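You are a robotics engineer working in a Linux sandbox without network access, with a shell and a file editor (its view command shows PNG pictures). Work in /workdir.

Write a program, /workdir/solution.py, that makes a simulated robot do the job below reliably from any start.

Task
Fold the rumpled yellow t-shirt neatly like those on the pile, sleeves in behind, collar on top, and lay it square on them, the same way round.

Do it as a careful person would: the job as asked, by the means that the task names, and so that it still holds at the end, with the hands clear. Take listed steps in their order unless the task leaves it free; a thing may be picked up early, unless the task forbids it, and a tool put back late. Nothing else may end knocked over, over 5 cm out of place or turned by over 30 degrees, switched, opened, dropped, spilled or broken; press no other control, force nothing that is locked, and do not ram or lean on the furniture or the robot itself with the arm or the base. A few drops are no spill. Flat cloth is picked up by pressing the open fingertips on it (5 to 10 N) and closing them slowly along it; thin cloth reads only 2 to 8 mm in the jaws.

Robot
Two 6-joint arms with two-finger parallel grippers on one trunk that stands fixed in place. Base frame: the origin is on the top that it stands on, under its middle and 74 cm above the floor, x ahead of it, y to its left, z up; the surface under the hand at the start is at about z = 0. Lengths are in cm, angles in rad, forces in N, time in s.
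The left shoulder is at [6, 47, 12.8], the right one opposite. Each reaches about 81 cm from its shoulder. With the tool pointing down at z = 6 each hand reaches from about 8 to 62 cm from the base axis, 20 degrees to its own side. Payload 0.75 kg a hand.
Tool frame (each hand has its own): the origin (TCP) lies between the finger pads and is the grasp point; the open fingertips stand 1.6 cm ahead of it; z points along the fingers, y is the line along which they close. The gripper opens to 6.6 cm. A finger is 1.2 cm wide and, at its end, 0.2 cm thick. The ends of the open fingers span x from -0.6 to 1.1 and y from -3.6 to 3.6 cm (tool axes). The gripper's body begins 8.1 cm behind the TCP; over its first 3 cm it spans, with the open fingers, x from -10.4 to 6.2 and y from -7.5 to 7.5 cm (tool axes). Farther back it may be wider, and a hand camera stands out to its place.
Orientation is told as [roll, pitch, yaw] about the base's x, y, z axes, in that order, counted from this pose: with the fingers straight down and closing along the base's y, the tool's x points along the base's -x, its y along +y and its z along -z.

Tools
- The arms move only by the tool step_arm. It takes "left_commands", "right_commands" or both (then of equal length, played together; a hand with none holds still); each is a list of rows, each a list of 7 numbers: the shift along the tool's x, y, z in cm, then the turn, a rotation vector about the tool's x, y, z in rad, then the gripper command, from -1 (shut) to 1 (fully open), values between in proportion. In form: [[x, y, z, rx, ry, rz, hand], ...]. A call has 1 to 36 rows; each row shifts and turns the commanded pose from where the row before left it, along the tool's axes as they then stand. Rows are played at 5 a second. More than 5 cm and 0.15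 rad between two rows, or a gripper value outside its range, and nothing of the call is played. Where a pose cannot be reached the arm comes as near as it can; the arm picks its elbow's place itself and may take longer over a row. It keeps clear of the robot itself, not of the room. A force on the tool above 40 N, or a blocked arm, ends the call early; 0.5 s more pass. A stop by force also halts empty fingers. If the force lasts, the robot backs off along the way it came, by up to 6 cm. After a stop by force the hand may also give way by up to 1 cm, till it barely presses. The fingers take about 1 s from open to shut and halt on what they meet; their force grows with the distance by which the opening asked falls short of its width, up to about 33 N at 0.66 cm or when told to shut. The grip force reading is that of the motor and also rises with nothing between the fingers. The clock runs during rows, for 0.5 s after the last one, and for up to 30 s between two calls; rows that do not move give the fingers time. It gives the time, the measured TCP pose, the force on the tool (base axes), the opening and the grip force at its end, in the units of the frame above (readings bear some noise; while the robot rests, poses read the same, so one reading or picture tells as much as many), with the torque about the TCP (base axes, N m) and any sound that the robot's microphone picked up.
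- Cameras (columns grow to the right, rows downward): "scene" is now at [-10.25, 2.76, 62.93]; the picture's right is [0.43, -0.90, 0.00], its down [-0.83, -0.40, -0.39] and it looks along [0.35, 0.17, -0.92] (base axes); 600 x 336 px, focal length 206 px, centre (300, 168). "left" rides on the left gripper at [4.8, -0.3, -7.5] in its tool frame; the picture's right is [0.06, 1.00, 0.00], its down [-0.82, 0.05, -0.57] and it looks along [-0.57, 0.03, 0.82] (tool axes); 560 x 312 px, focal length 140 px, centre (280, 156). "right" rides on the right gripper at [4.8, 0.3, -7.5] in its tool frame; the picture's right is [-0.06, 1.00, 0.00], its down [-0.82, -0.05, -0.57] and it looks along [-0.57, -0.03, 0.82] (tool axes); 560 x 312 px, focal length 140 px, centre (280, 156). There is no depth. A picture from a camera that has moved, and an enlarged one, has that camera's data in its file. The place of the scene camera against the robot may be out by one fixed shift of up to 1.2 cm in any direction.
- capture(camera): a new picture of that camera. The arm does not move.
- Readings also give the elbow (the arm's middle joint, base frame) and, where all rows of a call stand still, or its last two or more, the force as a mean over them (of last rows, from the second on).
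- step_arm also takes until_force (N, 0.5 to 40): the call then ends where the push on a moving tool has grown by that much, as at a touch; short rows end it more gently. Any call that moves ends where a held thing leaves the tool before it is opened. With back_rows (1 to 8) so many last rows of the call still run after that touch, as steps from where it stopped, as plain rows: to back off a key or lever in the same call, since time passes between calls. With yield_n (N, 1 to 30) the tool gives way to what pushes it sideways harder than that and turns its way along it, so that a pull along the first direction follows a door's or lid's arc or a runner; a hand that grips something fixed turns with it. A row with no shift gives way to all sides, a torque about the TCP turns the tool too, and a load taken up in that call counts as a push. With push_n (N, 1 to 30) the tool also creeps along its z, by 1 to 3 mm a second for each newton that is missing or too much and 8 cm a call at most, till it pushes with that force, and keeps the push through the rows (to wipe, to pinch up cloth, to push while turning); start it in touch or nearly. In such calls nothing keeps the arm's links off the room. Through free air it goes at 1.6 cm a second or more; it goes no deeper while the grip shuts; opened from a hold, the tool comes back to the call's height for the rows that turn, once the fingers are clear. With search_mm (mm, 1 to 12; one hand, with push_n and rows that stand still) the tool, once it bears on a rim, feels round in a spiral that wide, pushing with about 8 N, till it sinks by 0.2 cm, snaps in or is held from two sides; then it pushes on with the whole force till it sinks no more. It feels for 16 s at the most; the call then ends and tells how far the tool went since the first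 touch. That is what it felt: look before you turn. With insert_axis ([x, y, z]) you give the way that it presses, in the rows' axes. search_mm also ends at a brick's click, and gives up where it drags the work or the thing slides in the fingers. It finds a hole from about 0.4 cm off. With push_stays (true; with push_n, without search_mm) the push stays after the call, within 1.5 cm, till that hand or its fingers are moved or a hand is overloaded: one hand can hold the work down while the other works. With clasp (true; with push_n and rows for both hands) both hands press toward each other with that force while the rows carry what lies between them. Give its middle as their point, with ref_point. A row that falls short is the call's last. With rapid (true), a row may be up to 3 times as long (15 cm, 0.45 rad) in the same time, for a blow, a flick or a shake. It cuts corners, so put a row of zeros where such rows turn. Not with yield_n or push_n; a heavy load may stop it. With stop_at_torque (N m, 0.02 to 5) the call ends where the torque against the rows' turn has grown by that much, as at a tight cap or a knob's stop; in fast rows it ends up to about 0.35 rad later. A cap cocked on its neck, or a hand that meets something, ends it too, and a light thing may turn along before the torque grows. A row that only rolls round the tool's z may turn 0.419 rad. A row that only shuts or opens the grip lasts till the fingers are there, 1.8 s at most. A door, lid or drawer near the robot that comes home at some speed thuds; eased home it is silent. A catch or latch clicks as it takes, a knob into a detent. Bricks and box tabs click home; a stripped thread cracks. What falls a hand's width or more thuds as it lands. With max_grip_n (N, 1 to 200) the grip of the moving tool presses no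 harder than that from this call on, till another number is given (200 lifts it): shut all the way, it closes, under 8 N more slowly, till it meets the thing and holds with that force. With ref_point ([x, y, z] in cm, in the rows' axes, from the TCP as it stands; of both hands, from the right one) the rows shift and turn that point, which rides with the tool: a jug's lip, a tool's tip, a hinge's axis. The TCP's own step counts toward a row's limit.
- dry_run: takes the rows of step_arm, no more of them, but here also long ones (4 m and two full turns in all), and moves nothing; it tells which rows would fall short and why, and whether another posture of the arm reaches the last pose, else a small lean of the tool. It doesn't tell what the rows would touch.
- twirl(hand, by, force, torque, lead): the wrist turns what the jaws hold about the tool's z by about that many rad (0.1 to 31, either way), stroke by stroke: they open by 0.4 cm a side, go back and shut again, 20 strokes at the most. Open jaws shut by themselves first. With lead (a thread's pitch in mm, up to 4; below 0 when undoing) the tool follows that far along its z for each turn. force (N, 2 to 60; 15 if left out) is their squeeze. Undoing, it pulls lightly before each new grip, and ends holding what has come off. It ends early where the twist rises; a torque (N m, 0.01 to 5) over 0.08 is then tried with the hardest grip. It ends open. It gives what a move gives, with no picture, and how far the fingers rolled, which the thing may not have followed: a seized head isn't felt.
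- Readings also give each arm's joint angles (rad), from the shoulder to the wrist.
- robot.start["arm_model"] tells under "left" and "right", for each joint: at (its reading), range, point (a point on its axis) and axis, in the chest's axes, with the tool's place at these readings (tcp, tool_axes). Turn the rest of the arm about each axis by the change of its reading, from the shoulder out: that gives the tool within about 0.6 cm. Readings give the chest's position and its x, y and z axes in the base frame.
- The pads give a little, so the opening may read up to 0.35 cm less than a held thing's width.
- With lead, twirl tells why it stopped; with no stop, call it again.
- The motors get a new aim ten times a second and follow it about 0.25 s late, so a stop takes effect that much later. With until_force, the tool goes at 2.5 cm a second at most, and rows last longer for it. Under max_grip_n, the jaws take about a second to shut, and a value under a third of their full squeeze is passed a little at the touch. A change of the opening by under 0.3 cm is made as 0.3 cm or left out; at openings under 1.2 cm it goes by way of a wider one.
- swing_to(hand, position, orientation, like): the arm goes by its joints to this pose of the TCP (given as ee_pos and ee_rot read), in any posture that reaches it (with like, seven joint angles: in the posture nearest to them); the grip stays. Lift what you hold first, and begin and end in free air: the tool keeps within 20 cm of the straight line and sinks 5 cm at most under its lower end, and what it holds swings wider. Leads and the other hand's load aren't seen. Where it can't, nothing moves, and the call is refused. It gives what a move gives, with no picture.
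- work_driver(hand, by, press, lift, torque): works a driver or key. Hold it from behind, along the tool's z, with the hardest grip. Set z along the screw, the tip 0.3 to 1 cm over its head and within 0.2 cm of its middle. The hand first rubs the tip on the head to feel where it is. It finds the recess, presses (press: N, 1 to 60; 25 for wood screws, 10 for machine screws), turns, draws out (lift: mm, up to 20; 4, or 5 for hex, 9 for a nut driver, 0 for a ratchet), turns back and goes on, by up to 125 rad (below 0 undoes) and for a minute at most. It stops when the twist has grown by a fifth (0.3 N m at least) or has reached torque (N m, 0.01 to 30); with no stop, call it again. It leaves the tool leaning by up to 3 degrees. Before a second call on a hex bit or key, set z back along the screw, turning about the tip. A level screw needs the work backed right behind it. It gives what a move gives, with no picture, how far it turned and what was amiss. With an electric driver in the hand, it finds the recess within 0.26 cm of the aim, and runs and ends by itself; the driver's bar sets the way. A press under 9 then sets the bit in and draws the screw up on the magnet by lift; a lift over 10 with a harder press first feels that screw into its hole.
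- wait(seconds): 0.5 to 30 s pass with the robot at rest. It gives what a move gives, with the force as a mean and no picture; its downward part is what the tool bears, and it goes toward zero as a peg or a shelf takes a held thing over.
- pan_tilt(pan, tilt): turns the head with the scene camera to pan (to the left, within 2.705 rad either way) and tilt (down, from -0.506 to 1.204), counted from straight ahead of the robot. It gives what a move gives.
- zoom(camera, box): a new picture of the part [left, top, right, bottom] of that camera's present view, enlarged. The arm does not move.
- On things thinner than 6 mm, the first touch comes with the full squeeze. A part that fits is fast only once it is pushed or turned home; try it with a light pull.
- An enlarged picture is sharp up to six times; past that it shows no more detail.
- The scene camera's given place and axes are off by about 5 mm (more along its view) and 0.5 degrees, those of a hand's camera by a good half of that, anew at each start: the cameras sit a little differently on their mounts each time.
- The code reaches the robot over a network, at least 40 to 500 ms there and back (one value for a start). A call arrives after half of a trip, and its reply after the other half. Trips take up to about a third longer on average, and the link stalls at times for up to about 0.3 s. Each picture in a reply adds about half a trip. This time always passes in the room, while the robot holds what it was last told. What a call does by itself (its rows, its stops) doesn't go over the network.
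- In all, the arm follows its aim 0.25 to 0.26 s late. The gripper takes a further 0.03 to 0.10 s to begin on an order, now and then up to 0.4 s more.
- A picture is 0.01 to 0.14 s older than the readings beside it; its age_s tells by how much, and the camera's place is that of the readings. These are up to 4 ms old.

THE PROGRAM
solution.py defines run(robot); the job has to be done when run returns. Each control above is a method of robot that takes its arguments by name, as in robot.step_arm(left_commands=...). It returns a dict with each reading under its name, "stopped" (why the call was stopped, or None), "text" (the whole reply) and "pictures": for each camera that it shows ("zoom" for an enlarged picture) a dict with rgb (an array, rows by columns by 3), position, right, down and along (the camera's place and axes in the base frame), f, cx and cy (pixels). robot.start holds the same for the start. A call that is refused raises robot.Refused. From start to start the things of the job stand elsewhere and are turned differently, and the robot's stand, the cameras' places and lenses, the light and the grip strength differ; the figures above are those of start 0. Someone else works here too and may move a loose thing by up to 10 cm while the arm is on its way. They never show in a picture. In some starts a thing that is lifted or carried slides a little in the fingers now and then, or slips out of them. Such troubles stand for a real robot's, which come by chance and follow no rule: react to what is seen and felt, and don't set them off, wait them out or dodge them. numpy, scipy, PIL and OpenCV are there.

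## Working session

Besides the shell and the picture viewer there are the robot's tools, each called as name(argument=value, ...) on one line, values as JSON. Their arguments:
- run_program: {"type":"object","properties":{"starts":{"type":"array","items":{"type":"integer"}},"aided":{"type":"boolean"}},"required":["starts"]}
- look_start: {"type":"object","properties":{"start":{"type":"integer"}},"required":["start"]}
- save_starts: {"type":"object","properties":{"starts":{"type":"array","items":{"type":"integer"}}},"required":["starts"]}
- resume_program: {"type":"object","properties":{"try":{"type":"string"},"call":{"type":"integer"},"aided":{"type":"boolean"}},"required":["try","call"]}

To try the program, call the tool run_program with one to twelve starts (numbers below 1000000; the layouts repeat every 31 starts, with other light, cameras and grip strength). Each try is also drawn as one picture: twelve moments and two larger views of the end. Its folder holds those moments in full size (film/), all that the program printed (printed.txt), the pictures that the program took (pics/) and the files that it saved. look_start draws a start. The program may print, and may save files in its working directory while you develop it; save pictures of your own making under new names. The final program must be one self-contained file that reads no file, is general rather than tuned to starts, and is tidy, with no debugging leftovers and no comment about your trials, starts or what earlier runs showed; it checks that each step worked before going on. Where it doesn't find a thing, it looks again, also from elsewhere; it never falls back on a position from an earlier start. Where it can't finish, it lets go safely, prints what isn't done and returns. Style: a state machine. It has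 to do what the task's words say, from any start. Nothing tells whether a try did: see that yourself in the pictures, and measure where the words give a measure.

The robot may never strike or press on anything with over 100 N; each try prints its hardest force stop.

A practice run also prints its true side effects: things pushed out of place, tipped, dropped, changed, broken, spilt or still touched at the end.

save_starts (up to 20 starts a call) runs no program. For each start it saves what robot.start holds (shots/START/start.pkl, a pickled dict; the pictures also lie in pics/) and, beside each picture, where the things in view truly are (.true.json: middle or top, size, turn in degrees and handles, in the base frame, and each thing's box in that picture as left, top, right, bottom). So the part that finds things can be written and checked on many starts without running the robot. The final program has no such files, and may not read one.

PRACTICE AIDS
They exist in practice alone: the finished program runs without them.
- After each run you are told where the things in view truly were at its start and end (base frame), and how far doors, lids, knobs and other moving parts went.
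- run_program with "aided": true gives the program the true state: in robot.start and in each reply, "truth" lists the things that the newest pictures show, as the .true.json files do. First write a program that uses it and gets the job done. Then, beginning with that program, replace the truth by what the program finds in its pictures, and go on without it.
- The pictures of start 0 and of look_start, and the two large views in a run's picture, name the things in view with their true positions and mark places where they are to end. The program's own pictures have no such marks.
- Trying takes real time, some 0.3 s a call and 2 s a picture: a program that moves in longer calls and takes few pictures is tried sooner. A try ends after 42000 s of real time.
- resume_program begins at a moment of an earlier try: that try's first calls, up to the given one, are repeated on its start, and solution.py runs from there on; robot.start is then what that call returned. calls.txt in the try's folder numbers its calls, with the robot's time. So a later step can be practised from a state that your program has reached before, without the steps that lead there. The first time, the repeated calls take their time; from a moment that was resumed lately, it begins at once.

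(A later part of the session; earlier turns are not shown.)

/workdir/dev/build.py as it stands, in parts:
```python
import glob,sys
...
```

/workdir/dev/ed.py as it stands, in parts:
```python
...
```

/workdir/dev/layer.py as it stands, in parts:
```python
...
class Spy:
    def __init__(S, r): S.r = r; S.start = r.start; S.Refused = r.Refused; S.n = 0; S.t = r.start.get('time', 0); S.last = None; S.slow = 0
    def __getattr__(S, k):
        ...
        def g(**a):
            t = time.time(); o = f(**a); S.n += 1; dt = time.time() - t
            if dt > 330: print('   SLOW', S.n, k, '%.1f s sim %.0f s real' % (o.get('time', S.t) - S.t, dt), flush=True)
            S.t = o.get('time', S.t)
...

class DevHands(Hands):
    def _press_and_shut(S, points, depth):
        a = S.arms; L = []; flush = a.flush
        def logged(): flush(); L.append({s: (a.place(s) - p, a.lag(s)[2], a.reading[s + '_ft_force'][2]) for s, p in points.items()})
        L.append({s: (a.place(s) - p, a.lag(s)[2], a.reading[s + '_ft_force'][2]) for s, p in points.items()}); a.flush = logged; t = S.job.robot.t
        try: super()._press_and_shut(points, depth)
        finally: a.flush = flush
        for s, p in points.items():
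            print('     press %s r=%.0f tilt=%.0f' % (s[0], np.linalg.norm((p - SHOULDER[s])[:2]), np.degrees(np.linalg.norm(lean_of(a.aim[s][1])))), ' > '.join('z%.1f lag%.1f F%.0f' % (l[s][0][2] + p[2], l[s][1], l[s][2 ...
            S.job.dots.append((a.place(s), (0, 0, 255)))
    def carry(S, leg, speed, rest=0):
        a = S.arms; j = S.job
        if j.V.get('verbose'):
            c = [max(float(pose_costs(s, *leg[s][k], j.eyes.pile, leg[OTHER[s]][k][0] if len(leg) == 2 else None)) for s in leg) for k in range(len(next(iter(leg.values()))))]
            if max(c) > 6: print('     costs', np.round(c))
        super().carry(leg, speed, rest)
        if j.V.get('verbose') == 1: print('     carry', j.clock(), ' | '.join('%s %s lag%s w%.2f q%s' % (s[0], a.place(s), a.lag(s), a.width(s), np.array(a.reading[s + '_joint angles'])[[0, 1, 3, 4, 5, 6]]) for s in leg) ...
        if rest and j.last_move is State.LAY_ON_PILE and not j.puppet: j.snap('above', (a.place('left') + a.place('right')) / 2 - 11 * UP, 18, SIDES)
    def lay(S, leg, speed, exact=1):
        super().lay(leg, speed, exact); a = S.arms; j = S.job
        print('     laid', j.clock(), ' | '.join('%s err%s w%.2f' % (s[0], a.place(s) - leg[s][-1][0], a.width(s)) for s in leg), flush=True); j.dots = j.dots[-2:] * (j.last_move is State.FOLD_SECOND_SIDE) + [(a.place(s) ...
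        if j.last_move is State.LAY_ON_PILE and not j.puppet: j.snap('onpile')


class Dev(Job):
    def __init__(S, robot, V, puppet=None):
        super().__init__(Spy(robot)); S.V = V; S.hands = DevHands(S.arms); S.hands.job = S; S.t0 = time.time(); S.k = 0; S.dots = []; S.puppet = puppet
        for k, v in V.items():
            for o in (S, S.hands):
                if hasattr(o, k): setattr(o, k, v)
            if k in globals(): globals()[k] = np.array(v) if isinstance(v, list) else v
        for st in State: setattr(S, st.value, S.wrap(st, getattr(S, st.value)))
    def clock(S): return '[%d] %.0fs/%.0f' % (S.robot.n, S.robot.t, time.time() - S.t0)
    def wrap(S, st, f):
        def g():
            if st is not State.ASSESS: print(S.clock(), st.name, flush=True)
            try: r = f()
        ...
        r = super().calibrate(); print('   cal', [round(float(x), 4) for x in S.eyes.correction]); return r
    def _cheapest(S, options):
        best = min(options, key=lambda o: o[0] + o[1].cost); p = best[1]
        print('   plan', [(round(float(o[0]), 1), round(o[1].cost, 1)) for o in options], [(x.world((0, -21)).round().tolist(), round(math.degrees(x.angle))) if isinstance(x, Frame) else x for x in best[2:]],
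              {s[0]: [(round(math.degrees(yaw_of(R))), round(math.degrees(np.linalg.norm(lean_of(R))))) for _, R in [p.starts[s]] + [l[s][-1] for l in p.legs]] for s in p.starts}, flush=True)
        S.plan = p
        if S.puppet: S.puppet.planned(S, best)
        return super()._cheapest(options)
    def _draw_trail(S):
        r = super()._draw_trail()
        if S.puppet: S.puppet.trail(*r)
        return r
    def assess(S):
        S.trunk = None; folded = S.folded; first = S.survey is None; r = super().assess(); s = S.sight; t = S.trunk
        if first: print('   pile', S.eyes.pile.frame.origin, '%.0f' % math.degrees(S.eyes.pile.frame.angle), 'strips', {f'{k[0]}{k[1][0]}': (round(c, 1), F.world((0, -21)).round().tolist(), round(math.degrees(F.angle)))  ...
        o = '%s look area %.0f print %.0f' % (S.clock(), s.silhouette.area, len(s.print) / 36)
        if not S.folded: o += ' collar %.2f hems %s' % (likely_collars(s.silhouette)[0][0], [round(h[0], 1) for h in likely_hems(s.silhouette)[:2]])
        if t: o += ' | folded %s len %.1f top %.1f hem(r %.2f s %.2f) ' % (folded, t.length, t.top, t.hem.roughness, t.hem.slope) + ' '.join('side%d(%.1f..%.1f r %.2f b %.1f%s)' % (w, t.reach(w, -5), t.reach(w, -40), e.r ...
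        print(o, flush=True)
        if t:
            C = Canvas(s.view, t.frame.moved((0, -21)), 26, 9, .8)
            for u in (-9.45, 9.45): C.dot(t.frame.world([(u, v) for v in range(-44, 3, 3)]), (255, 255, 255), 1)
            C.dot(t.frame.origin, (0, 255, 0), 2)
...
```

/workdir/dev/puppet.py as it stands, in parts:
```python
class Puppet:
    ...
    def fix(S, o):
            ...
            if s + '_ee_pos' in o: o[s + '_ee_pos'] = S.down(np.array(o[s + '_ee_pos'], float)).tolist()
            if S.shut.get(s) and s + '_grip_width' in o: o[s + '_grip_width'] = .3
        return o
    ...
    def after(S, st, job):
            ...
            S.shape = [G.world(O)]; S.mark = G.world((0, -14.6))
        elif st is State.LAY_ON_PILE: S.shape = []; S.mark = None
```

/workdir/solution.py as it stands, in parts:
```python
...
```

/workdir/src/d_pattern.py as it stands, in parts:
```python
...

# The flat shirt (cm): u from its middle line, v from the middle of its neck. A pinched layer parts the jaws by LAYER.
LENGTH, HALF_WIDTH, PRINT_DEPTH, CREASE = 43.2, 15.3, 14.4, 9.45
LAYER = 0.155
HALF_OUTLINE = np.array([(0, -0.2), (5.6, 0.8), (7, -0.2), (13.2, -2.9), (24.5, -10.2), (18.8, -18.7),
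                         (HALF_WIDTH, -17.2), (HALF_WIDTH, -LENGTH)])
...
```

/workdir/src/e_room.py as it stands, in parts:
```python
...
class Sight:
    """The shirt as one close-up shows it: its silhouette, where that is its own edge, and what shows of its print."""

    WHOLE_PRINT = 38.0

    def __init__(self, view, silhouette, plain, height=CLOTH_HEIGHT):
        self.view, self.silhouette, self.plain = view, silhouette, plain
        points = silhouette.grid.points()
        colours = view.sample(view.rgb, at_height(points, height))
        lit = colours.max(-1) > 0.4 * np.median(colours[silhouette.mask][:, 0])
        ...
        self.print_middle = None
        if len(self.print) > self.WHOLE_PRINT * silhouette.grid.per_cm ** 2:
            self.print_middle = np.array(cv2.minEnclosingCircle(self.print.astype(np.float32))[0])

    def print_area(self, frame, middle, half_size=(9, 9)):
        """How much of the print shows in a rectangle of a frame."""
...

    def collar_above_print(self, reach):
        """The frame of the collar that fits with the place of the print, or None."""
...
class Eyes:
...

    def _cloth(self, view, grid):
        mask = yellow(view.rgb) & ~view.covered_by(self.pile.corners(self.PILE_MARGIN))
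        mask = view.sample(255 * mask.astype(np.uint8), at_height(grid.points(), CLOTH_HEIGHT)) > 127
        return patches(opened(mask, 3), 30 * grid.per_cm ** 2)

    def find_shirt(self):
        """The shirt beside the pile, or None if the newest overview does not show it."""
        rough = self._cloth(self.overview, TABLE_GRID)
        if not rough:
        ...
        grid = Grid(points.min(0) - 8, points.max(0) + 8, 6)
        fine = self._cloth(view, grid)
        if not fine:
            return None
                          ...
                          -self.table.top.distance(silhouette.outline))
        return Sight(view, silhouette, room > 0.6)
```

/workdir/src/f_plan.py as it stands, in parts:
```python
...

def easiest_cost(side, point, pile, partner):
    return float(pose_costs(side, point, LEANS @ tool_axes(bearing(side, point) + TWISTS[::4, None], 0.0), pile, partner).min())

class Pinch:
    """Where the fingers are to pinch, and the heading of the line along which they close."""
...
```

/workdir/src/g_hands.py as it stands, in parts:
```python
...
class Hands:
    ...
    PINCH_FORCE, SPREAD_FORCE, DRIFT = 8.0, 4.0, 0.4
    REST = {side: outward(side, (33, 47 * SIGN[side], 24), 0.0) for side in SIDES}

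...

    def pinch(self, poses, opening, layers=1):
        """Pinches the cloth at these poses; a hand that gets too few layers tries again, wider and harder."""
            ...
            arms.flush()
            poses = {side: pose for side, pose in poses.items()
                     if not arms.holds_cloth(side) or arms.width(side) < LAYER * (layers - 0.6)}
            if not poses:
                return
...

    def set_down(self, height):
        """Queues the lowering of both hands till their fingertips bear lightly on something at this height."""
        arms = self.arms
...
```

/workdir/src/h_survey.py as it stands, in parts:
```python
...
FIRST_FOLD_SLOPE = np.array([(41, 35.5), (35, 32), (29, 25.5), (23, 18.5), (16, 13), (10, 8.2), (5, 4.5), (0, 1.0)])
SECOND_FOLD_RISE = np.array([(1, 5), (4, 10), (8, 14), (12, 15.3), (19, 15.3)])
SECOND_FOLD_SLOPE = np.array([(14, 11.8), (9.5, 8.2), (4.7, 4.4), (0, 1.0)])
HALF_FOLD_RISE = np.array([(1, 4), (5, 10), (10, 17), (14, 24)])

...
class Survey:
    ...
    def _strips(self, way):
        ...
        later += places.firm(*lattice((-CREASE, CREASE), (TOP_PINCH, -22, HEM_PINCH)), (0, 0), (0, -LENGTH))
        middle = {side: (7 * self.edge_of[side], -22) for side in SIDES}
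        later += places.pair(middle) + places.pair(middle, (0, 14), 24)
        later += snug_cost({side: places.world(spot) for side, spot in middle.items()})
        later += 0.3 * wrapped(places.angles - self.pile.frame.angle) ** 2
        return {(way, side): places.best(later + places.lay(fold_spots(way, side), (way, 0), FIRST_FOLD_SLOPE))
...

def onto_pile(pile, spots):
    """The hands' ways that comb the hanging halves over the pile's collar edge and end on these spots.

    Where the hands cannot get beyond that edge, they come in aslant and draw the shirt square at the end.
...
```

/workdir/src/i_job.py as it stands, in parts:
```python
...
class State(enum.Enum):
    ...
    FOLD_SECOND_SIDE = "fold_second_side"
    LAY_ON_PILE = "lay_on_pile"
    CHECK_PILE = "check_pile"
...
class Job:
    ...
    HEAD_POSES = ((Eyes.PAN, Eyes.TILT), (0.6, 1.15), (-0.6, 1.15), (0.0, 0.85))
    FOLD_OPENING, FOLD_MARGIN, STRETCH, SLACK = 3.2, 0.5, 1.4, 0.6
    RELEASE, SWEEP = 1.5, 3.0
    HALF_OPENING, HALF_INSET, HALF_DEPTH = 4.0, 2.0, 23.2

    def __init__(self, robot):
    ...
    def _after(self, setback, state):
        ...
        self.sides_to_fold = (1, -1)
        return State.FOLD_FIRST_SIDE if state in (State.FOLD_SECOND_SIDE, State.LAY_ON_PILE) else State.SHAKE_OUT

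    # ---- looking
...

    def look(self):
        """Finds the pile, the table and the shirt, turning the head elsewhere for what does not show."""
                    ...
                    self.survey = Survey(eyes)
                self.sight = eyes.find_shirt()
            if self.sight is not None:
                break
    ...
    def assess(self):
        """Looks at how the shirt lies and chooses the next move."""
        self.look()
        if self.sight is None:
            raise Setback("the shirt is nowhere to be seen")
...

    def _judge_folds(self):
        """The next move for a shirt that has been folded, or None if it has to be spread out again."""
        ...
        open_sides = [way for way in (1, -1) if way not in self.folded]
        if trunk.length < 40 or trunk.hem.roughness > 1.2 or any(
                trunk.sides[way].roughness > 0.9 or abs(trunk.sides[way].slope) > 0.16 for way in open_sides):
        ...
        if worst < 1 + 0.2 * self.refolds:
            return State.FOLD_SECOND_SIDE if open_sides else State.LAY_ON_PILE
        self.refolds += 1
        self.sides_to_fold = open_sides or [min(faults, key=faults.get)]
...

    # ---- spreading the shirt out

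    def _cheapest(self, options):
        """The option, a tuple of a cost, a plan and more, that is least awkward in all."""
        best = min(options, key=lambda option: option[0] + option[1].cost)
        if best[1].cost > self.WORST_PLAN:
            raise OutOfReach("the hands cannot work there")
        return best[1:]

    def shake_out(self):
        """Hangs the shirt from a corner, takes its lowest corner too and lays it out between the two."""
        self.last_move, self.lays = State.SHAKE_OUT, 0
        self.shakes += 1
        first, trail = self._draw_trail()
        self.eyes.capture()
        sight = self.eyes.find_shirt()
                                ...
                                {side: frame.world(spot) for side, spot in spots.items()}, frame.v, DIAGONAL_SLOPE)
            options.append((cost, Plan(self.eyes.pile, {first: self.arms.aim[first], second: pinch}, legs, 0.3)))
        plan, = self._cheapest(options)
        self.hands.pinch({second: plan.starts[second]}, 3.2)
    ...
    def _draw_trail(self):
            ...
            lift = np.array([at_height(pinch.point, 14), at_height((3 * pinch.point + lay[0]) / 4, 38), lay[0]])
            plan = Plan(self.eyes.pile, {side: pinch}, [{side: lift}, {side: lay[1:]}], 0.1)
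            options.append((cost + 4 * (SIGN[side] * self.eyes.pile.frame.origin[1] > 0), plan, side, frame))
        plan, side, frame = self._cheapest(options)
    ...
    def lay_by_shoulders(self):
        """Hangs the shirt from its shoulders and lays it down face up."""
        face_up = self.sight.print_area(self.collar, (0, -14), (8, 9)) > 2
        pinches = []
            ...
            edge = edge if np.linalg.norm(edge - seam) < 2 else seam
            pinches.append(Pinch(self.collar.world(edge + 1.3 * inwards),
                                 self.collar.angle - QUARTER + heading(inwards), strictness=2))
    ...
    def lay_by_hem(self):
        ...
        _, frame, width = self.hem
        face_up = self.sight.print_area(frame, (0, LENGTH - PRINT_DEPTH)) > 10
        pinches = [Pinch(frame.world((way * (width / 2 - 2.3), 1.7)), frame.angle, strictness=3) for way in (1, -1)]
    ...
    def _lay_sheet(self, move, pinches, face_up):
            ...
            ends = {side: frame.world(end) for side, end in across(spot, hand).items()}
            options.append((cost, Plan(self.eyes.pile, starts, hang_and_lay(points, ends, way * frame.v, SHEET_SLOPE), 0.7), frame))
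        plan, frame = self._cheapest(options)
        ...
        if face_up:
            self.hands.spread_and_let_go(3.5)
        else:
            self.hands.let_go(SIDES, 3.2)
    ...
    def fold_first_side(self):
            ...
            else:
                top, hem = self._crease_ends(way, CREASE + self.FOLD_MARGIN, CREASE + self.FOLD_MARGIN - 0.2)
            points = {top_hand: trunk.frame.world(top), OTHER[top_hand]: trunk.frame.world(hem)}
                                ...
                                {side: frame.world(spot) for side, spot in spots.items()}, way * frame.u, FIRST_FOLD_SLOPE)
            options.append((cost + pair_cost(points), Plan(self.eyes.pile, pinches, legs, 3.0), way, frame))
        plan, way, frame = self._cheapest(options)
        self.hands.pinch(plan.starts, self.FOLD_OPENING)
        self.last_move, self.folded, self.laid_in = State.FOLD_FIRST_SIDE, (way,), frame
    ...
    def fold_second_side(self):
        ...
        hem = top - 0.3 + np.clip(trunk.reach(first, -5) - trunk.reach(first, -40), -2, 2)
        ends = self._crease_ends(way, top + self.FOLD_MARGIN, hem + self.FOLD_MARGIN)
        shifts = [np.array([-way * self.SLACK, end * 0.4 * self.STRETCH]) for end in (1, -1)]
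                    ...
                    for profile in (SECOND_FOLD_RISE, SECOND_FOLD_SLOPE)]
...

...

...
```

View /workdir/view/a.png

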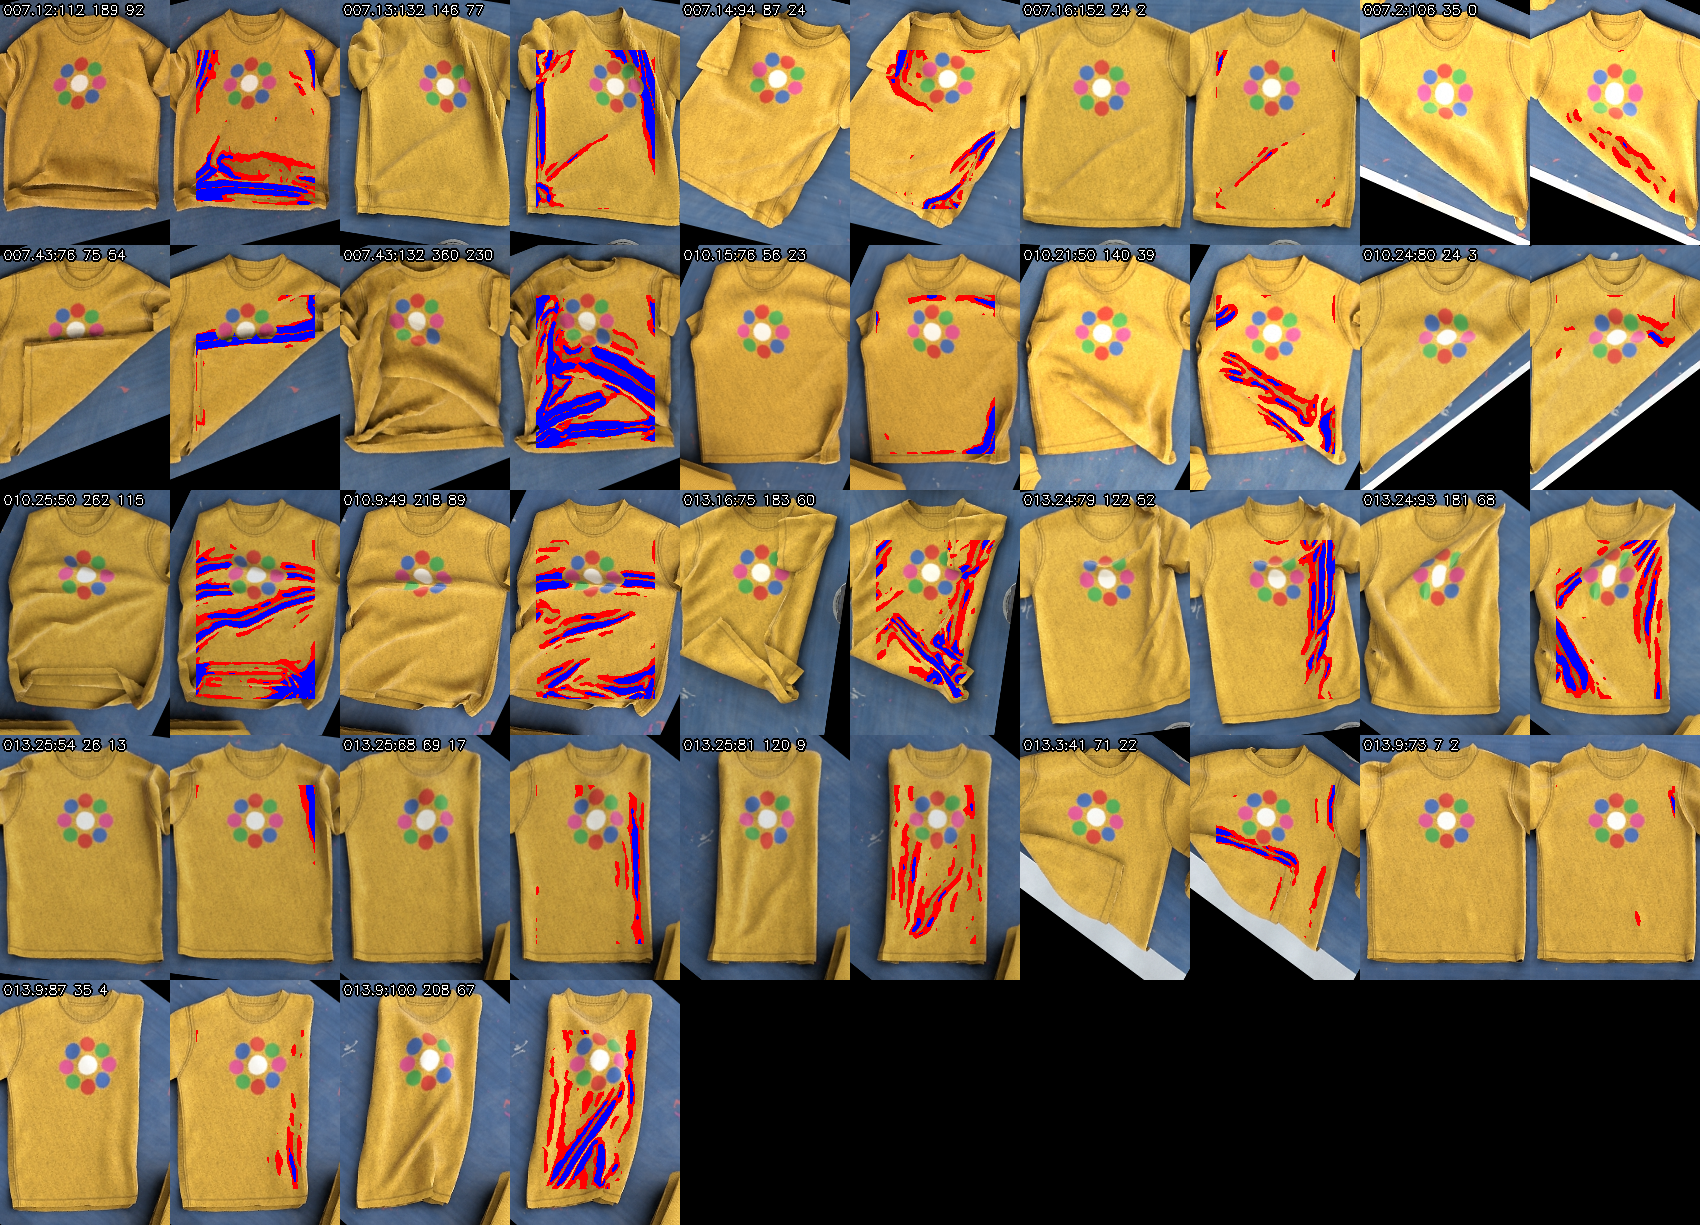

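```bash
cd /workdir; python - <<'E'
import sys; sys.path.insert(0,'dev')
from ed import *
sub('src/d_pattern.py','LAYER = 0.155\n','')
sub('src/d_pattern.py',' A pinched layer parts the jaws by LAYER.','')
sub('src/g_hands.py','''    def pinch(self, poses, opening, layers=1):''','''    def pinch(self, poses, opening, layers=1):''')
sub('src/g_hands.py','''            poses = {side: pose for side, pose in poses.items()
                     if not arms.holds_cloth(side) or arms.width(side) < LAYER * (layers - 0.6)}
''','''            poses = {side: pose for side, pose in poses.items()
                     if not arms.holds_cloth(side) or arms.width(side) < self.LEAST_WIDTH[layers]}
''')
sub('src/g_hands.py','    REST = {','    LEAST_WIDTH = {1: 0.05, 2: 0.19, 4: 0.45, 8: 1.0}\n    REST = {')
# ---- sight
sub('src/e_room.py','''        self.view, self.silhouette, self.plain = view, silhouette, plain
''','''        self.view, self.silhouette, self.plain = view, silhouette, plain
        per_cm = silhouette.grid.per_cm
''')
sub('src/e_room.py','height=CLOTH_HEIGHT):\n        self.view','height):\n        self.view')
sub('src/e_room.py','''self.WHOLE_PRINT * silhouette.grid.per_cm ** 2:
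            self.print_middle = np.array(cv2.minEnclosingCircle(self.print.astype(np.float32))[0])
''','''self.WHOLE_PRINT * per_cm ** 2:
            self.print_middle = np.array(cv2.minEnclosingCircle(self.print.astype(np.float32))[0])
        bare = ~widened(~yellow(colours), 9) & (silhouette.field < -1.0)
        light = np.log(colours[..., :2].sum(-1) + 10.0)
        shade = cv2.GaussianBlur(light * bare, (0, 0), 2.6) / (cv2.GaussianBlur(1.0 * bare, (0, 0), 2.6) + 1e-6)
        self.ridges = points[bare & (np.hypot(*np.gradient(shade)) * per_cm > self.STEEP_SHADE)]
''')
sub('src/e_room.py','    WHOLE_PRINT = 38.0\n','    WHOLE_PRINT, STEEP_SHADE = 38.0, 0.15\n')
sub('src/e_room.py','its silhouette, where that is its own edge, and what shows of its print.','its silhouette, where that is its own edge, its print and its ridges.')
between('src/e_room.py','    def print_area','    def collar_above_print','''    def area_of(self, points, frame, middle, half_size):
        """The area that those of some points of the silhouette's grid cover which lie in a rectangle of a frame."""
        inside = box_distance(frame.local(points) - middle, half_size) < 0
        return float(inside.sum()) / self.silhouette.grid.per_cm ** 2

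    def wrinkles(self, trunk):
        """The area of the ridges on a trunk, short of its seams and rounded edges."""
        left, right = (min(trunk.reach(way, -trunk.length / 2) - 2, 12) for way in (-1, 1))
        return self.area_of(self.ridges, trunk.frame, ((right - left) / 2, -2 - trunk.length / 2),
                            ((right + left) / 2, trunk.length / 2 - 5))

    def collars(self, reach=10.0):
        """The likely collars whose outline is in plain view."""
        hidden = self.silhouette.outline[~self.plain]
        return [(error, frame) for error, frame in likely_collars(self.silhouette, reach)
                if (np.linalg.norm(hidden - frame.origin, axis=1) < 6).sum() < 12]

''')
sub('src/e_room.py','''    def _cloth(self, view, grid):''','''    def _cloth(self, view, grid, height):''')
sub('src/e_room.py','at_height(grid.points(), CLOTH_HEIGHT)) > 127','at_height(grid.points(), height)) > 127')
sub('src/e_room.py','def find_shirt(self):','def find_shirt(self, height=CLOTH_HEIGHT):')
sub('src/e_room.py','self._cloth(self.overview, TABLE_GRID)','self._cloth(self.overview, TABLE_GRID, height)')
sub('src/e_room.py','self._cloth(view, grid)\n','self._cloth(view, grid, height)\n')
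sub('src/e_room.py','Sight(view, silhouette, room > 0.6)','Sight(view, silhouette, room > 0.6, height)')
# ---- survey
sub('src/h_survey.py','SECOND_FOLD_RISE = np.array([(1, 5), (4, 10), (8, 14), (12, 15.3), (19, 15.3)])','SECOND_FOLD_RISE = np.array([(1.8, 5), (5.5, 10), (10.5, 14.5), (15, 16.5), (19, 16.5)])')
sub('src/h_survey.py','HALF_FOLD_RISE = np.array([(1, 4), (5, 10), (10, 17), (14, 24)])','''HALF_FOLD_RISE = np.array([(26, 4), (28.5, 9), (32, 15)])
HALF_FOLD_SLOPE = np.array([(24, 15.5), (17, 15.3), (12, 13.5), (7.5, 10), (3.2, 5.5), (0, 1.5)])
HALF_FOLD_TRAVEL = 25.0
PILE_SLOPE = np.array([(19.5, 20.5), (19, 15.5), (13, 13), (7.5, 10), (3.2, 6.5), (0.7, 3.8), (0, 1.8)]) + (0, Pile.HEIGHT)''')
sub('src/h_survey.py','''        middle = {side: (7 * self.edge_of[side], -22) for side in SIDES}
        later += places.pair(middle) + places.pair(middle, (0, 14), 24)
        later += snug_cost({side: places.world(spot) for side, spot in middle.items()})
''','''        middle = {side: (7 * self.edge_of[side], -21) for side in SIDES}
        later += places.pair(middle) + places.pair(middle, (0, 7), 15) + places.pair(middle, (0, -HALF_FOLD_TRAVEL))
        later += 0.5 * places.firm(*lattice((-CREASE, 0, CREASE), [-22 - HALF_FOLD_TRAVEL]))
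        later += snug_cost({side: places.world(np.add(spot, (0, -5))) for side, spot in middle.items()})
''')
between('src/h_survey.py','\n\ndef onto_pile',None,'')
between('src/f_plan.py','def easiest_cost','class Pinch','')
# ---- job
J='src/i_job.py'
sub(J,'    LAY_ON_PILE = ','    FOLD_IN_HALF = "fold_in_half"\n    LAY_ON_PILE = ')
sub(J,'''    FOLD_OPENING, FOLD_MARGIN, STRETCH, SLACK = 3.2, 0.5, 1.4, 0.6
    RELEASE, SWEEP = 1.5, 3.0
    HALF_OPENING, HALF_INSET, HALF_DEPTH = 4.0, 2.0, 23.2
''','''    FOLDING = (State.FOLD_SECOND_SIDE, State.FOLD_IN_HALF, State.LAY_ON_PILE)
    FOLD_OPENING, FOLD_MARGIN, STRETCH, SLACK = 3.2, (-0.6, 0.5), 1.4, 0.6
    RELEASE, SWEEP = 1.5, 3.0
    HALF_OPENING, HALF_INSET, HEM_SHORT = 4.0, 2.0, 0.3
    PACKET_OPENING, PACKET_INSET, PACKET_GRIP = 4.5, 2.2, 0.5
''')
sub(J,'''        return State.FOLD_FIRST_SIDE if state in (State.FOLD_SECOND_SIDE, State.LAY_ON_PILE) else State.SHAKE_OUT
''','''        return State.FOLD_FIRST_SIDE if state in self.FOLDING[:2] else State.SHAKE_OUT
''')
sub(J,'''    def look(self):''','''    def look(self, height):''')
sub(J,'self.sight = eyes.find_shirt()\n            if','self.sight = eyes.find_shirt(height)\n            if')
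between(J,'        self.look()\n','    def _judge_folds','''        self.look(self.THICKNESS.get(self.last_move, CLOTH_HEIGHT))
        if self.sight is None:
            raise Setback("the shirt is nowhere to be seen")
        state = None
        if self.folded:
            state = self._judge_packet() if self.last_move in self.FOLDING[1:] else None
            state = state or self._judge_folds()
        if state is None:
            self.folded = ()
            state = self._judge_spread()
        return State.GIVE_UP if self.arms.reading["time"] > self.TIME_LIMIT and state not in self.FOLDING else state

    def _judge_spread(self):
        sight, silhouette = self.sight, self.sight.silhouette
        self.collar = sight.collar_above_print(10)
        if self.collar is not None:
            self.trunk = trunk = sight.trunk(self.collar)
            self.sides_to_fold = [way for way, side in trunk.sides.items() if side.seen]
            faults = [(LENGTH - trunk.length) / 2.4, (2 * HALF_WIDTH - trunk.width(-31)) / 4.2,
                      abs(trunk.frame.local(sight.print_middle)[0]) / 2.0, sight.wrinkles(trunk) / 32]
            faults += [edge.roughness / 0.8 for edge in (trunk.hem, *trunk.sides.values())]
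            if trunk.hem.seen and self.sides_to_fold and max(faults) < 1 + 0.4 * max(self.lays - 2, 0):
                return State.FOLD_FIRST_SIDE
        elif silhouette.area > 550:
            self.collar = self._find_collar()
        hems = likely_hems(silhouette)
        if self.last_move in (State.LAY_BY_SHOULDERS, State.LAY_BY_HEM):
            expected = self.laid_in.world((0, -LENGTH))
            hems = [(doubt - 5 * (np.linalg.norm(frame.origin - expected) < 9), frame, width) for doubt, frame, width in hems]
        self.hem = min(hems, key=lambda hem: hem[0], default=None)
        hem_shows = self.hem is not None and self.hem[0] < 3.5
        if self.lays >= 5 or not (hem_shows or self.collar is not None):
            return State.SHAKE_OUT
        by_hem = self.collar is None or (self.last_move is State.LAY_BY_SHOULDERS and self.lays >= 2 and hem_shows)
        return State.LAY_BY_HEM if by_hem else State.LAY_BY_SHOULDERS

    def _find_collar(self):
        """The collar of a shirt whose print does not show; a poorer likeness will do where the last move should have put it."""
        expected = []
        if self.last_move is State.SHAKE_OUT:
            expected = [self.laid_in.world(DIAGONAL.local((0, 0)) * (way, 1)) for way in (1, -1)]
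        for error, collar in self.sight.collars():
            if error < (0.38 if any(np.linalg.norm(collar.origin - spot) < 8 for spot in expected) else 0.26):
                return collar
        return None

''')
sub(J,'''        if trunk.length < 40 or trunk.hem.roughness > 1.2 or any(''','''        if trunk.length < 40 or trunk.hem.roughness > 1.2 or self.sight.wrinkles(trunk) > 45 + 15 * self.refolds or any(''')
sub(J,'''            return State.FOLD_SECOND_SIDE if open_sides else State.LAY_ON_PILE
''','''            return State.FOLD_SECOND_SIDE if open_sides else State.FOLD_IN_HALF
''')
sub(J,'''    # ---- spreading the shirt out
''','''    def _judge_packet(self):
        """The last move if the shirt lies folded in half and fit for the pile, else None."""
        if self.sight.print_middle is None:
            return None
        self.trunk = trunk = self.sight.trunk(Frame(self.sight.print_middle, self.laid_in.angle).moved((0, PRINT_DEPTH)), self.folded)
        faults = [abs(trunk.top + trunk.length - 2 * Pile.HALF_SIZE[1]) / 2.6, abs(trunk.hem.slope) / 0.15]
        faults += [abs(trunk.width(v) - 2 * CREASE) / 2.6 for v in (-4, -18)]
        faults += [side.bulge / 1.4 for side in trunk.sides.values()]
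        return State.LAY_ON_PILE if max(faults) < 1 + 0.2 * self.refolds else None

    # ---- spreading the shirt out
''')
between(J,'    def _cheapest','    def shake_out','''    def _cheapest(self, options):
        """The plan, and what goes with it, of the least awkward option: a cost, the arguments of a plan and more."""
        total, best = math.inf, None
        for cost, arguments, *more in sorted(options, key=cost_of):
            if cost < total:
                plan = Plan(self.eyes.pile, *arguments)
                if cost + plan.cost < total and plan.cost < self.WORST_PLAN:
                    total, best = cost + plan.cost, (plan, *more)
        if best is None:
            raise OutOfReach("the hands cannot work there")
        return best

''')
sub(J,'''options.append((cost, Plan(self.eyes.pile, {first: self.arms.aim[first], second: pinch}, legs, 0.3)))
        plan, = self._cheapest(options)''','''options.append((cost, ({first: self.arms.aim[first], second: pinch}, legs, 0.3), frame))
        plan, self.laid_in = self._cheapest(options)''')
sub(J,'''            plan = Plan(self.eyes.pile, {side: pinch}, [{side: lift}, {side: lay[1:]}], 0.1)
''','''            plan = {side: pinch}, [{side: lift}, {side: lay[1:]}], 0.1
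''')
sub(J,'self.sight.print_area(self.collar, (0, -14), (8, 9))','self.sight.area_of(self.sight.print, self.collar, (0, -14), (8, 9))')
sub(J,'self.sight.print_area(frame, (0, LENGTH - PRINT_DEPTH))','self.sight.area_of(self.sight.print, frame, (0, LENGTH - PRINT_DEPTH), (9, 9))')
sub(J,'edge + 1.3 * inwards','edge + 1.8 * inwards')
sub(J,'Plan(self.eyes.pile, starts, hang_and_lay(points, ends, way * frame.v, SHEET_SLOPE), 0.7), frame))','(starts, hang_and_lay(points, ends, way * frame.v, SHEET_SLOPE), 0.7), frame))')
sub(J,'''            self.hands.spread_and_let_go(3.5)
''','''            self.hands.set_down(0.3)
            self.hands.spread_and_let_go(SIDES, 3.5)
''')
sub(J,'CREASE + self.FOLD_MARGIN, CREASE + self.FOLD_MARGIN - 0.2)','CREASE + self.FOLD_MARGIN[0], CREASE + self.FOLD_MARGIN[0])')
sub(J,'Plan(self.eyes.pile, pinches, legs, 3.0), way, frame))','(pinches, legs, 3.0), way, frame))')
sub(J,'self.hands.pinch(plan.starts, self.FOLD_OPENING)','self.hands.pinch(plan.starts, self.FOLD_OPENING, layers=2)',2)
sub(J,'top + self.FOLD_MARGIN, hem + self.FOLD_MARGIN)','top + self.FOLD_MARGIN[1], hem + self.FOLD_MARGIN[1])')
sub(J,'Plan(self.eyes.pile, pinches, legs, 3.0)))','(pinches, legs, 3.0)))')
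between(J,'    def lay_on_pile','    def check_pile','''    def _edge_spots(self, level, inset):
        """Spots just inside the folded shirt's two creases, shared out between the hands as the pile needs it."""
        return {side: np.array([way * (self.trunk.reach(way, level) - inset), level]) for side, way in self.survey.edge_of.items()}

    def fold_in_half(self):
        """Lifts the strip's middle and draws it over the hem, so that the hem's half rolls under the collar's."""
        trunk, frame = self.trunk, self.trunk.frame
        spots = self._edge_spots((trunk.top - trunk.length - self.HEM_SHORT) / 2, self.HALF_INSET)
        ends = {side: frame.world(spot + (0.3 * np.sign(spot[0]), -HALF_FOLD_TRAVEL)) for side, spot in spots.items()}
        legs = [{side: lay_points(ends[side], -frame.v, profile) for side in SIDES} for profile in (HALF_FOLD_RISE, HALF_FOLD_SLOPE)]
        pinches = {side: Pinch(frame.world(spot), frame.angle, 0.5, 12) for side, spot in spots.items()}
        plan, = self._cheapest([(0, (pinches, legs, 4.0))])
        self.hands.pinch(plan.starts, self.HALF_OPENING, layers=4)
        self.last_move, self.laid_in = State.FOLD_IN_HALF, frame
        self.hands.carry(plan.legs[0], 2.5)
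        self.hands.lay(plan.legs[1], 2.8, exact=2)
        self.hands.let_go(SIDES, self.RELEASE + 0.7, -self.SWEEP * frame.v)
        return State.ASSESS

    def _packet_level(self):
        """Where the middle of the fingers has to come down to catch the shoulders and the hem under them."""
        return -0.4 - self.PACKET_GRIP - self.PACKET_OPENING / 2

    def lay_on_pile(self):
        """Lifts the folded shirt by its shoulders and the hem under them and lays it on the pile."""
        trunk, frame, opening = self.trunk, self.trunk.frame, self.PACKET_OPENING
        level = self._packet_level()
        spots = self._edge_spots(level, self.PACKET_INSET)
        middle = np.array([trunk.reach(1, -10) - trunk.reach(-1, -10), trunk.top - trunk.length]) / 2
        held = {side: spot - middle + (0.2 * np.sign(spot[0]), -opening / 2) for side, spot in spots.items()}
        pinches = {side: Pinch(frame.world(spot), frame.angle, 0.8, 12) for side, spot in spots.items()}

        def legs_from(points):
            pile = self.eyes.pile.frame
            return hang_and_lay(points, {side: pile.world(spot) for side, spot in held.items()}, pile.v, PILE_SLOPE)

        plan, = self._cheapest([(0, (pinches, legs_from({side: pinch.point for side, pinch in pinches.items()}), 4.0))])
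        self.hands.pinch(plan.starts, opening, layers=8)
        self.last_move, self.laid_in = State.LAY_ON_PILE, frame
        self.hands.carry({side: poses[:4] for side, poses in plan.legs[0].items()}, 2.5)
        planned_for = self.eyes.pile
        self.eyes.capture()
        self.eyes.find_pile()
        if self.eyes.pile.shift_from(planned_for) > 2.0:
            plan = Plan(self.eyes.pile, dict(self.arms.aim), legs_from({side: self.arms.aim[side][0] for side in SIDES}), 4.0)
            self.hands.carry(plan.legs[0], 2.8, rest=3)
        else:
            self.eyes.pile = planned_for
            self.hands.carry({side: poses[4:] for side, poses in plan.legs[0].items()}, 2.8, rest=3)
        self.hands.lay(plan.legs[1], 2.2, exact=2)
        self._leave_on_pile()
        return State.CHECK_PILE

    def _leave_on_pile(self):
        self.hands.set_down(Pile.HEIGHT + 0.7)
        self.hands.spread_and_let_go(SIDES, self.PACKET_OPENING, self.PACKET_OPENING / 2 * self.eyes.pile.frame.v)

''')
sub(J,'    FOLDING = ','    THICKNESS = {State.FOLD_SECOND_SIDE: 0.8, State.FOLD_IN_HALF: 1.3, State.LAY_ON_PILE: 1.3}\n    FOLDING = ')
E
python dev/build.py; python dev/t_floor.py 0,1,2,5,10,13,18,19,23,25,28,30
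```

```text
(no output)
```

View /workdir/view/a.png

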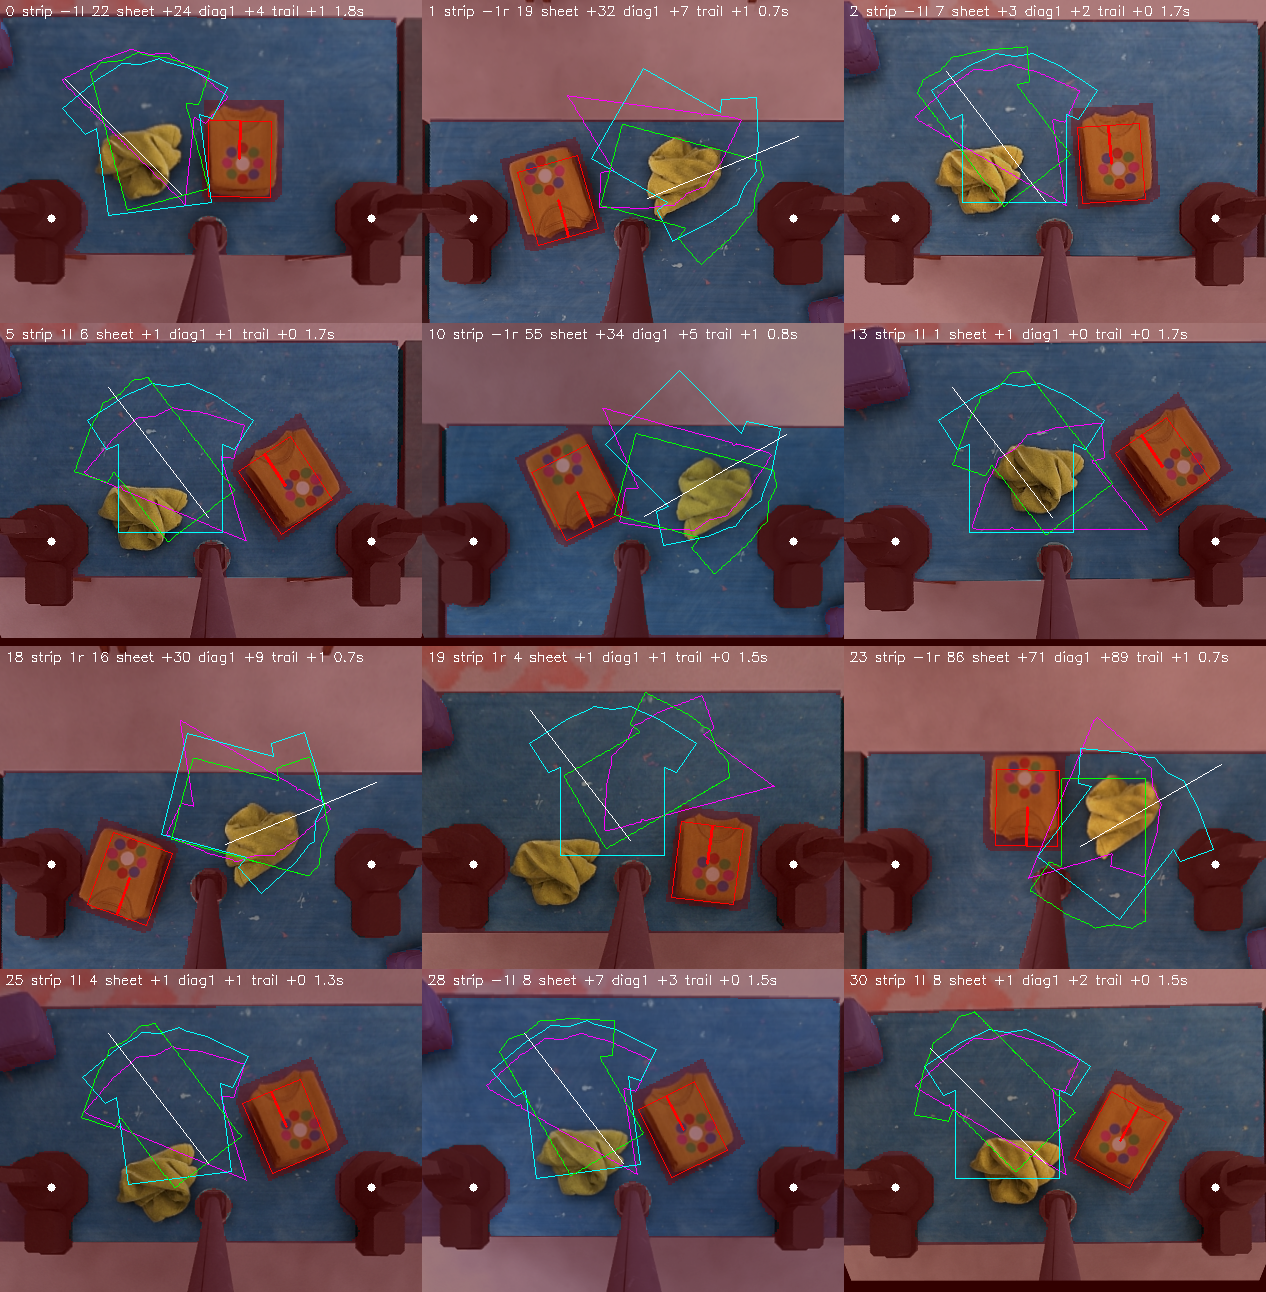

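```bash
cd /workdir; python - <<'E'
import sys; sys.path.insert(0,'dev')
from ed import *
L='dev/layer.py'
sub(L,"            if dt > 330: print(","            S.times.write('%d %s %d %.1f %.0f\\n' % (S.n, k, len(a.get('left_commands') or a.get('right_commands') or ()), o.get('time', S.t) - S.t, dt)); S.times.flush()\n            if dt > 330: print(")
sub(L,"S.last = None; S.slow = 0","S.last = None; S.times = open('times.txt', 'w')")
between(L,'class DevHands','class Dev(Job)','''class DevHands(Hands):
    def pinch(S, poses, opening, layers=1):
        a = S.arms; j = S.job; S.L = {s: [] for s in poses}; flush = a.flush; t = j.robot.t
        if layers == 8 and j.V.get('roll'):
            R = turn(j.V['roll'] * -at_height(j.trunk.frame.u, 0.0)); poses = {s: (p, R @ A) for s, (p, A) in poses.items()}
        def logged():
            flush()
            for s, (p, _) in poses.items():
                shut = a.opening[s] == 0
                S.L[s].append('z%.1f F%.0f' % (a.place(s)[2], a.reading[s + '_ft_force'][2]) + (' e%s W%.2f' % ((a.place(s) - p)[:2], a.width(s)) if shut else ''))
            if layers >= 4 and not j.puppet and all(a.opening[s] == 0 for s in poses):
                for s in poses: S.job.save('grip_' + s, j.robot.capture(camera=s)['pictures'][s]['rgb'][:, 124:436, ::-1].copy())
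        a.flush = logged
        try: super().pinch(poses, opening, layers)
        except Setback:
            if not (j.V.get('lenient') and all(a.holds_cloth(s) for s in poses)): raise
        finally:
            a.flush = flush
            for s, (p, A) in poses.items():
                print('     press %s r=%.0f tilt=%.0f' % (s[0], np.linalg.norm((p - SHOULDER[s])[:2]), np.degrees(np.linalg.norm(lean_of(A)))), '>'.join(S.L[s]), '%.0fs' % (j.robot.t - t), flush=True)
                j.dots.append((a.place(s), (0, 0, 255)))
    def carry(S, leg, speed, rest=0):
        a = S.arms; j = S.job
        if j.V.get('verbose'):
            c = [max(float(pose_costs(s, *leg[s][k], j.eyes.pile, leg[OTHER[s]][k][0] if len(leg) == 2 else None)) for s in leg) for k in range(len(next(iter(leg.values()))))]
            if max(c) > 6: print('     costs', np.round(c))
        super().carry(leg, speed, rest)
        if j.V.get('verbose') == 1: print('     carry', j.clock(), ' | '.join('%s %s lag%s w%.2f q%s' % (s[0], a.place(s), a.lag(s), a.width(s), np.array(a.reading[s + '_joint angles'])[[0, 1, 3, 4, 5, 6]]) for s in leg))
        if j.last_move in (State.LAY_ON_PILE, State.FOLD_IN_HALF) and not j.puppet:
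            q = (a.place('left') + a.place('right')) / 2; j.snap('held', at_height(q, q[2] / 2 + 2), 22, SIDES if rest else ())
    def lay(S, leg, speed, exact=1):
        super().lay(leg, speed, exact); a = S.arms; j = S.job
        print('     laid', j.clock(), ' | '.join('%s err%s w%.2f' % (s[0], a.place(s) - leg[s][-1][0], a.width(s)) for s in leg), flush=True); j.dots = j.dots[-2:] * (j.last_move is State.FOLD_SECOND_SIDE) + [(a.place(s), (255, 0, 0)) for s in leg]


''')
between(L,'    def _cheapest','    def _draw_trail','''    def _cheapest(S, options):
        t = time.process_time()
        try: best = super()._cheapest(options)
        except OutOfReach:
            print('   no plan', [(round(float(o[0]), 1), round(Plan(S.eyes.pile, *o[1]).cost, 1)) for o in options]); raise
        S.plan = p = best[0]
        print('   plan', [round(float(o[0]), 1) for o in options], round(p.cost, 1), [(x.world((0, -21)).round().tolist(), round(math.degrees(x.angle))) if isinstance(x, Frame) else x for x in best[1:]],
              {s[0]: [(round(math.degrees(yaw_of(R))), round(math.degrees(np.linalg.norm(lean_of(R))))) for _, R in [p.starts[s]] + [l[s][-1] for l in p.legs]] for s in p.starts}, '%.1fs' % (time.process_time() - t), flush=True)
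        if S.puppet: S.puppet.planned(S, best)
        return best
    def _packet_level(S):
        g = S.V.get('outer'); t = S.trunk
        return super()._packet_level() if g is None else max(t.top_at(-7.3), t.top_at(7.3)) + g - S.PACKET_OPENING / 2
    def _leave_on_pile(S):
        if S.V.get('sweep'): S.hands.let_go(SIDES, S.V['sweep'][0], S.V['sweep'][1] * S.eyes.pile.frame.v)
        else: super()._leave_on_pile()
    def _judge_packet(S):
        r = super()._judge_packet()
        if S.V.get('lenient') and S.trunk is not None and S.trunk.length < 30: return State.LAY_ON_PILE
        return r
''')
sub(L,"+ ' print %s' % t.frame.local(s.print_middle)","+ ' print %s wr %.0f' % (t.frame.local(s.print_middle), s.wrinkles(t))")
sub(L,"C = Canvas(s.view, t.frame.moved((0, -21)), 26, 9, .8)","C = Canvas(s.view, t.frame.moved((0, -21)), 26, 9, .8) if t.length > 28 else Canvas(s.view, t.frame.moved((0, -11)), 18, 13, 1.3)")
sub('dev/puppet.py',"o[s + '_grip_width'] = .3","o[s + '_grip_width'] = 1.2")
sub('dev/puppet.py',"        elif st is State.LAY_ON_PILE:","""        elif st is State.FOLD_IN_HALF:
            O[:, 0] = np.clip(O[:, 0], -9.45, 9.45); O[:, 1] = np.maximum(O[:, 1], -21.5); G = G.moved((0, -25.5)); S.shape = [G.world(O)]; S.mark = G.world((0, -14.6))
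        elif st is State.LAY_ON_PILE:""")
E
cat > dev/variants.py <<'E'


BASE = dict(air=0, verbose=1, TIME_LIMIT=150, MOST_SETBACKS=2, refolds=3, lenient=1)
VAR = {}
E
python dev/build.py; python dev/fake.py 25,30,0,2,5,13,19,28 "dict(TIME_LIMIT=400)" 2>&1 | grep -v 'press\|laid\|strips\|CALIB' | cut -c1-210 | grep -A1 'HALF\|ON_PILE\|====\|SETB\|Not done\|Trace\|Error' | grep -v '^--\|look area 3'
```

```text
===== 25
[85] 134s/4 FOLD_IN_HALF
   plan [0.0] 4.0 [] {'l': [(-53, 30), (-53, 36), (-53, 36)], 'r': [(-63, 30), (-63, 48), (-63, 12)]} 0.2s
[101] 159s/5 LAY_ON_PILE
   plan [0.0] 1.8 [] {'l': [(-53, 30), (-67, 60), (-67, 36)], 'r': [(127, 30), (113, 36), (113, 36)]} 0.2s
===== 30
[85] 135s/4 FOLD_IN_HALF
   plan [0.0] 9.1 [] {'l': [(-45, 30), (-45, 36), (-45, 36)], 'r': [(95, 50), (85, 60), (85, 24)]} 0.2s
[101] 161s/5 LAY_ON_PILE
   plan [0.0] 2.4 [] {'l': [(-45, 30), (-119, 36), (-119, 36)], 'r': [(125, 45), (51, 36), (51, 48)]} 0.3s
===== 0
[90] 147s/5 FOLD_IN_HALF
   plan [0.0] 3.9 [] {'l': [(-75, 30), (-75, 36), (-75, 36)], 'r': [(95, 40), (85, 60), (85, 24)]} 0.2s
[106] 173s/6 LAY_ON_PILE
   plan [0.0] 1.9 [] {'l': [(-75, 30), (-90, 36), (-90, 36)], 'r': [(115, 30), (100, 36), (100, 36)]} 0.3s
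===== 2
[85] 134s/5 FOLD_IN_HALF
   plan [0.0] 12.4 [] {'l': [(-45, 30), (-45, 36), (-45, 36)], 'r': [(95, 50), (65, 72), (5, 36)]} 0.2s
[101] 161s/6 LAY_ON_PILE
   plan [0.0] 2.2 [] {'l': [(-45, 30), (-86, 36), (-86, 36)], 'r': [(125, 45), (84, 48), (84, 36)]} 0.3s
===== 5
[83] 132s/5 FOLD_IN_HALF
   plan [0.0] 4.9 [] {'l': [(-53, 30), (-53, 36), (-53, 36)], 'r': [(-63, 30), (-63, 48), (-63, 12)]} 0.2s
[99] 157s/6 LAY_ON_PILE
   plan [0.0] 2.1 [] {'l': [(-53, 30), (-56, 72), (-56, 36)], 'r': [(127, 30), (124, 36), (124, 36)]} 0.3s
===== 13
[84] 134s/5 FOLD_IN_HALF
   plan [0.0] 2.9 [] {'l': [(-53, 30), (-53, 36), (-43, 36)], 'r': [(-53, 15), (-53, 36), (-53, 12)]} 0.2s
[100] 159s/6 LAY_ON_PILE
   plan [0.0] 47.8 [] {'l': [(-53, 30), (-55, 96), (-55, 60)], 'r': [(-53, 10), (-55, 12), (-55, 12)]} 0.3s
===== 19
[85] 135s/6 FOLD_IN_HALF
   plan [0.0] 5.1 [] {'l': [(40, 25), (40, 36), (40, 12)], 'r': [(-160, 10), (180, 12), (180, 12)]} 0.2s
[101] 161s/6 LAY_ON_PILE
   plan [0.0] 2.9 [] {'l': [(-150, 30), (-97, 72), (-97, 36)], 'r': [(30, 30), (83, 36), (83, 48)]} 0.3s
===== 28
[86] 136s/5 FOLD_IN_HALF
   plan [0.0] 5.1 [] {'l': [(-60, 30), (-60, 36), (-60, 36)], 'r': [(100, 50), (80, 60), (70, 24)]} 0.2s
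[102] 162s/6 LAY_ON_PILE
   plan [0.0] 2.0 [] {'l': [(-60, 30), (-64, 48), (-64, 36)], 'r': [(120, 40), (116, 36), (116, 36)]} 0.3s
```

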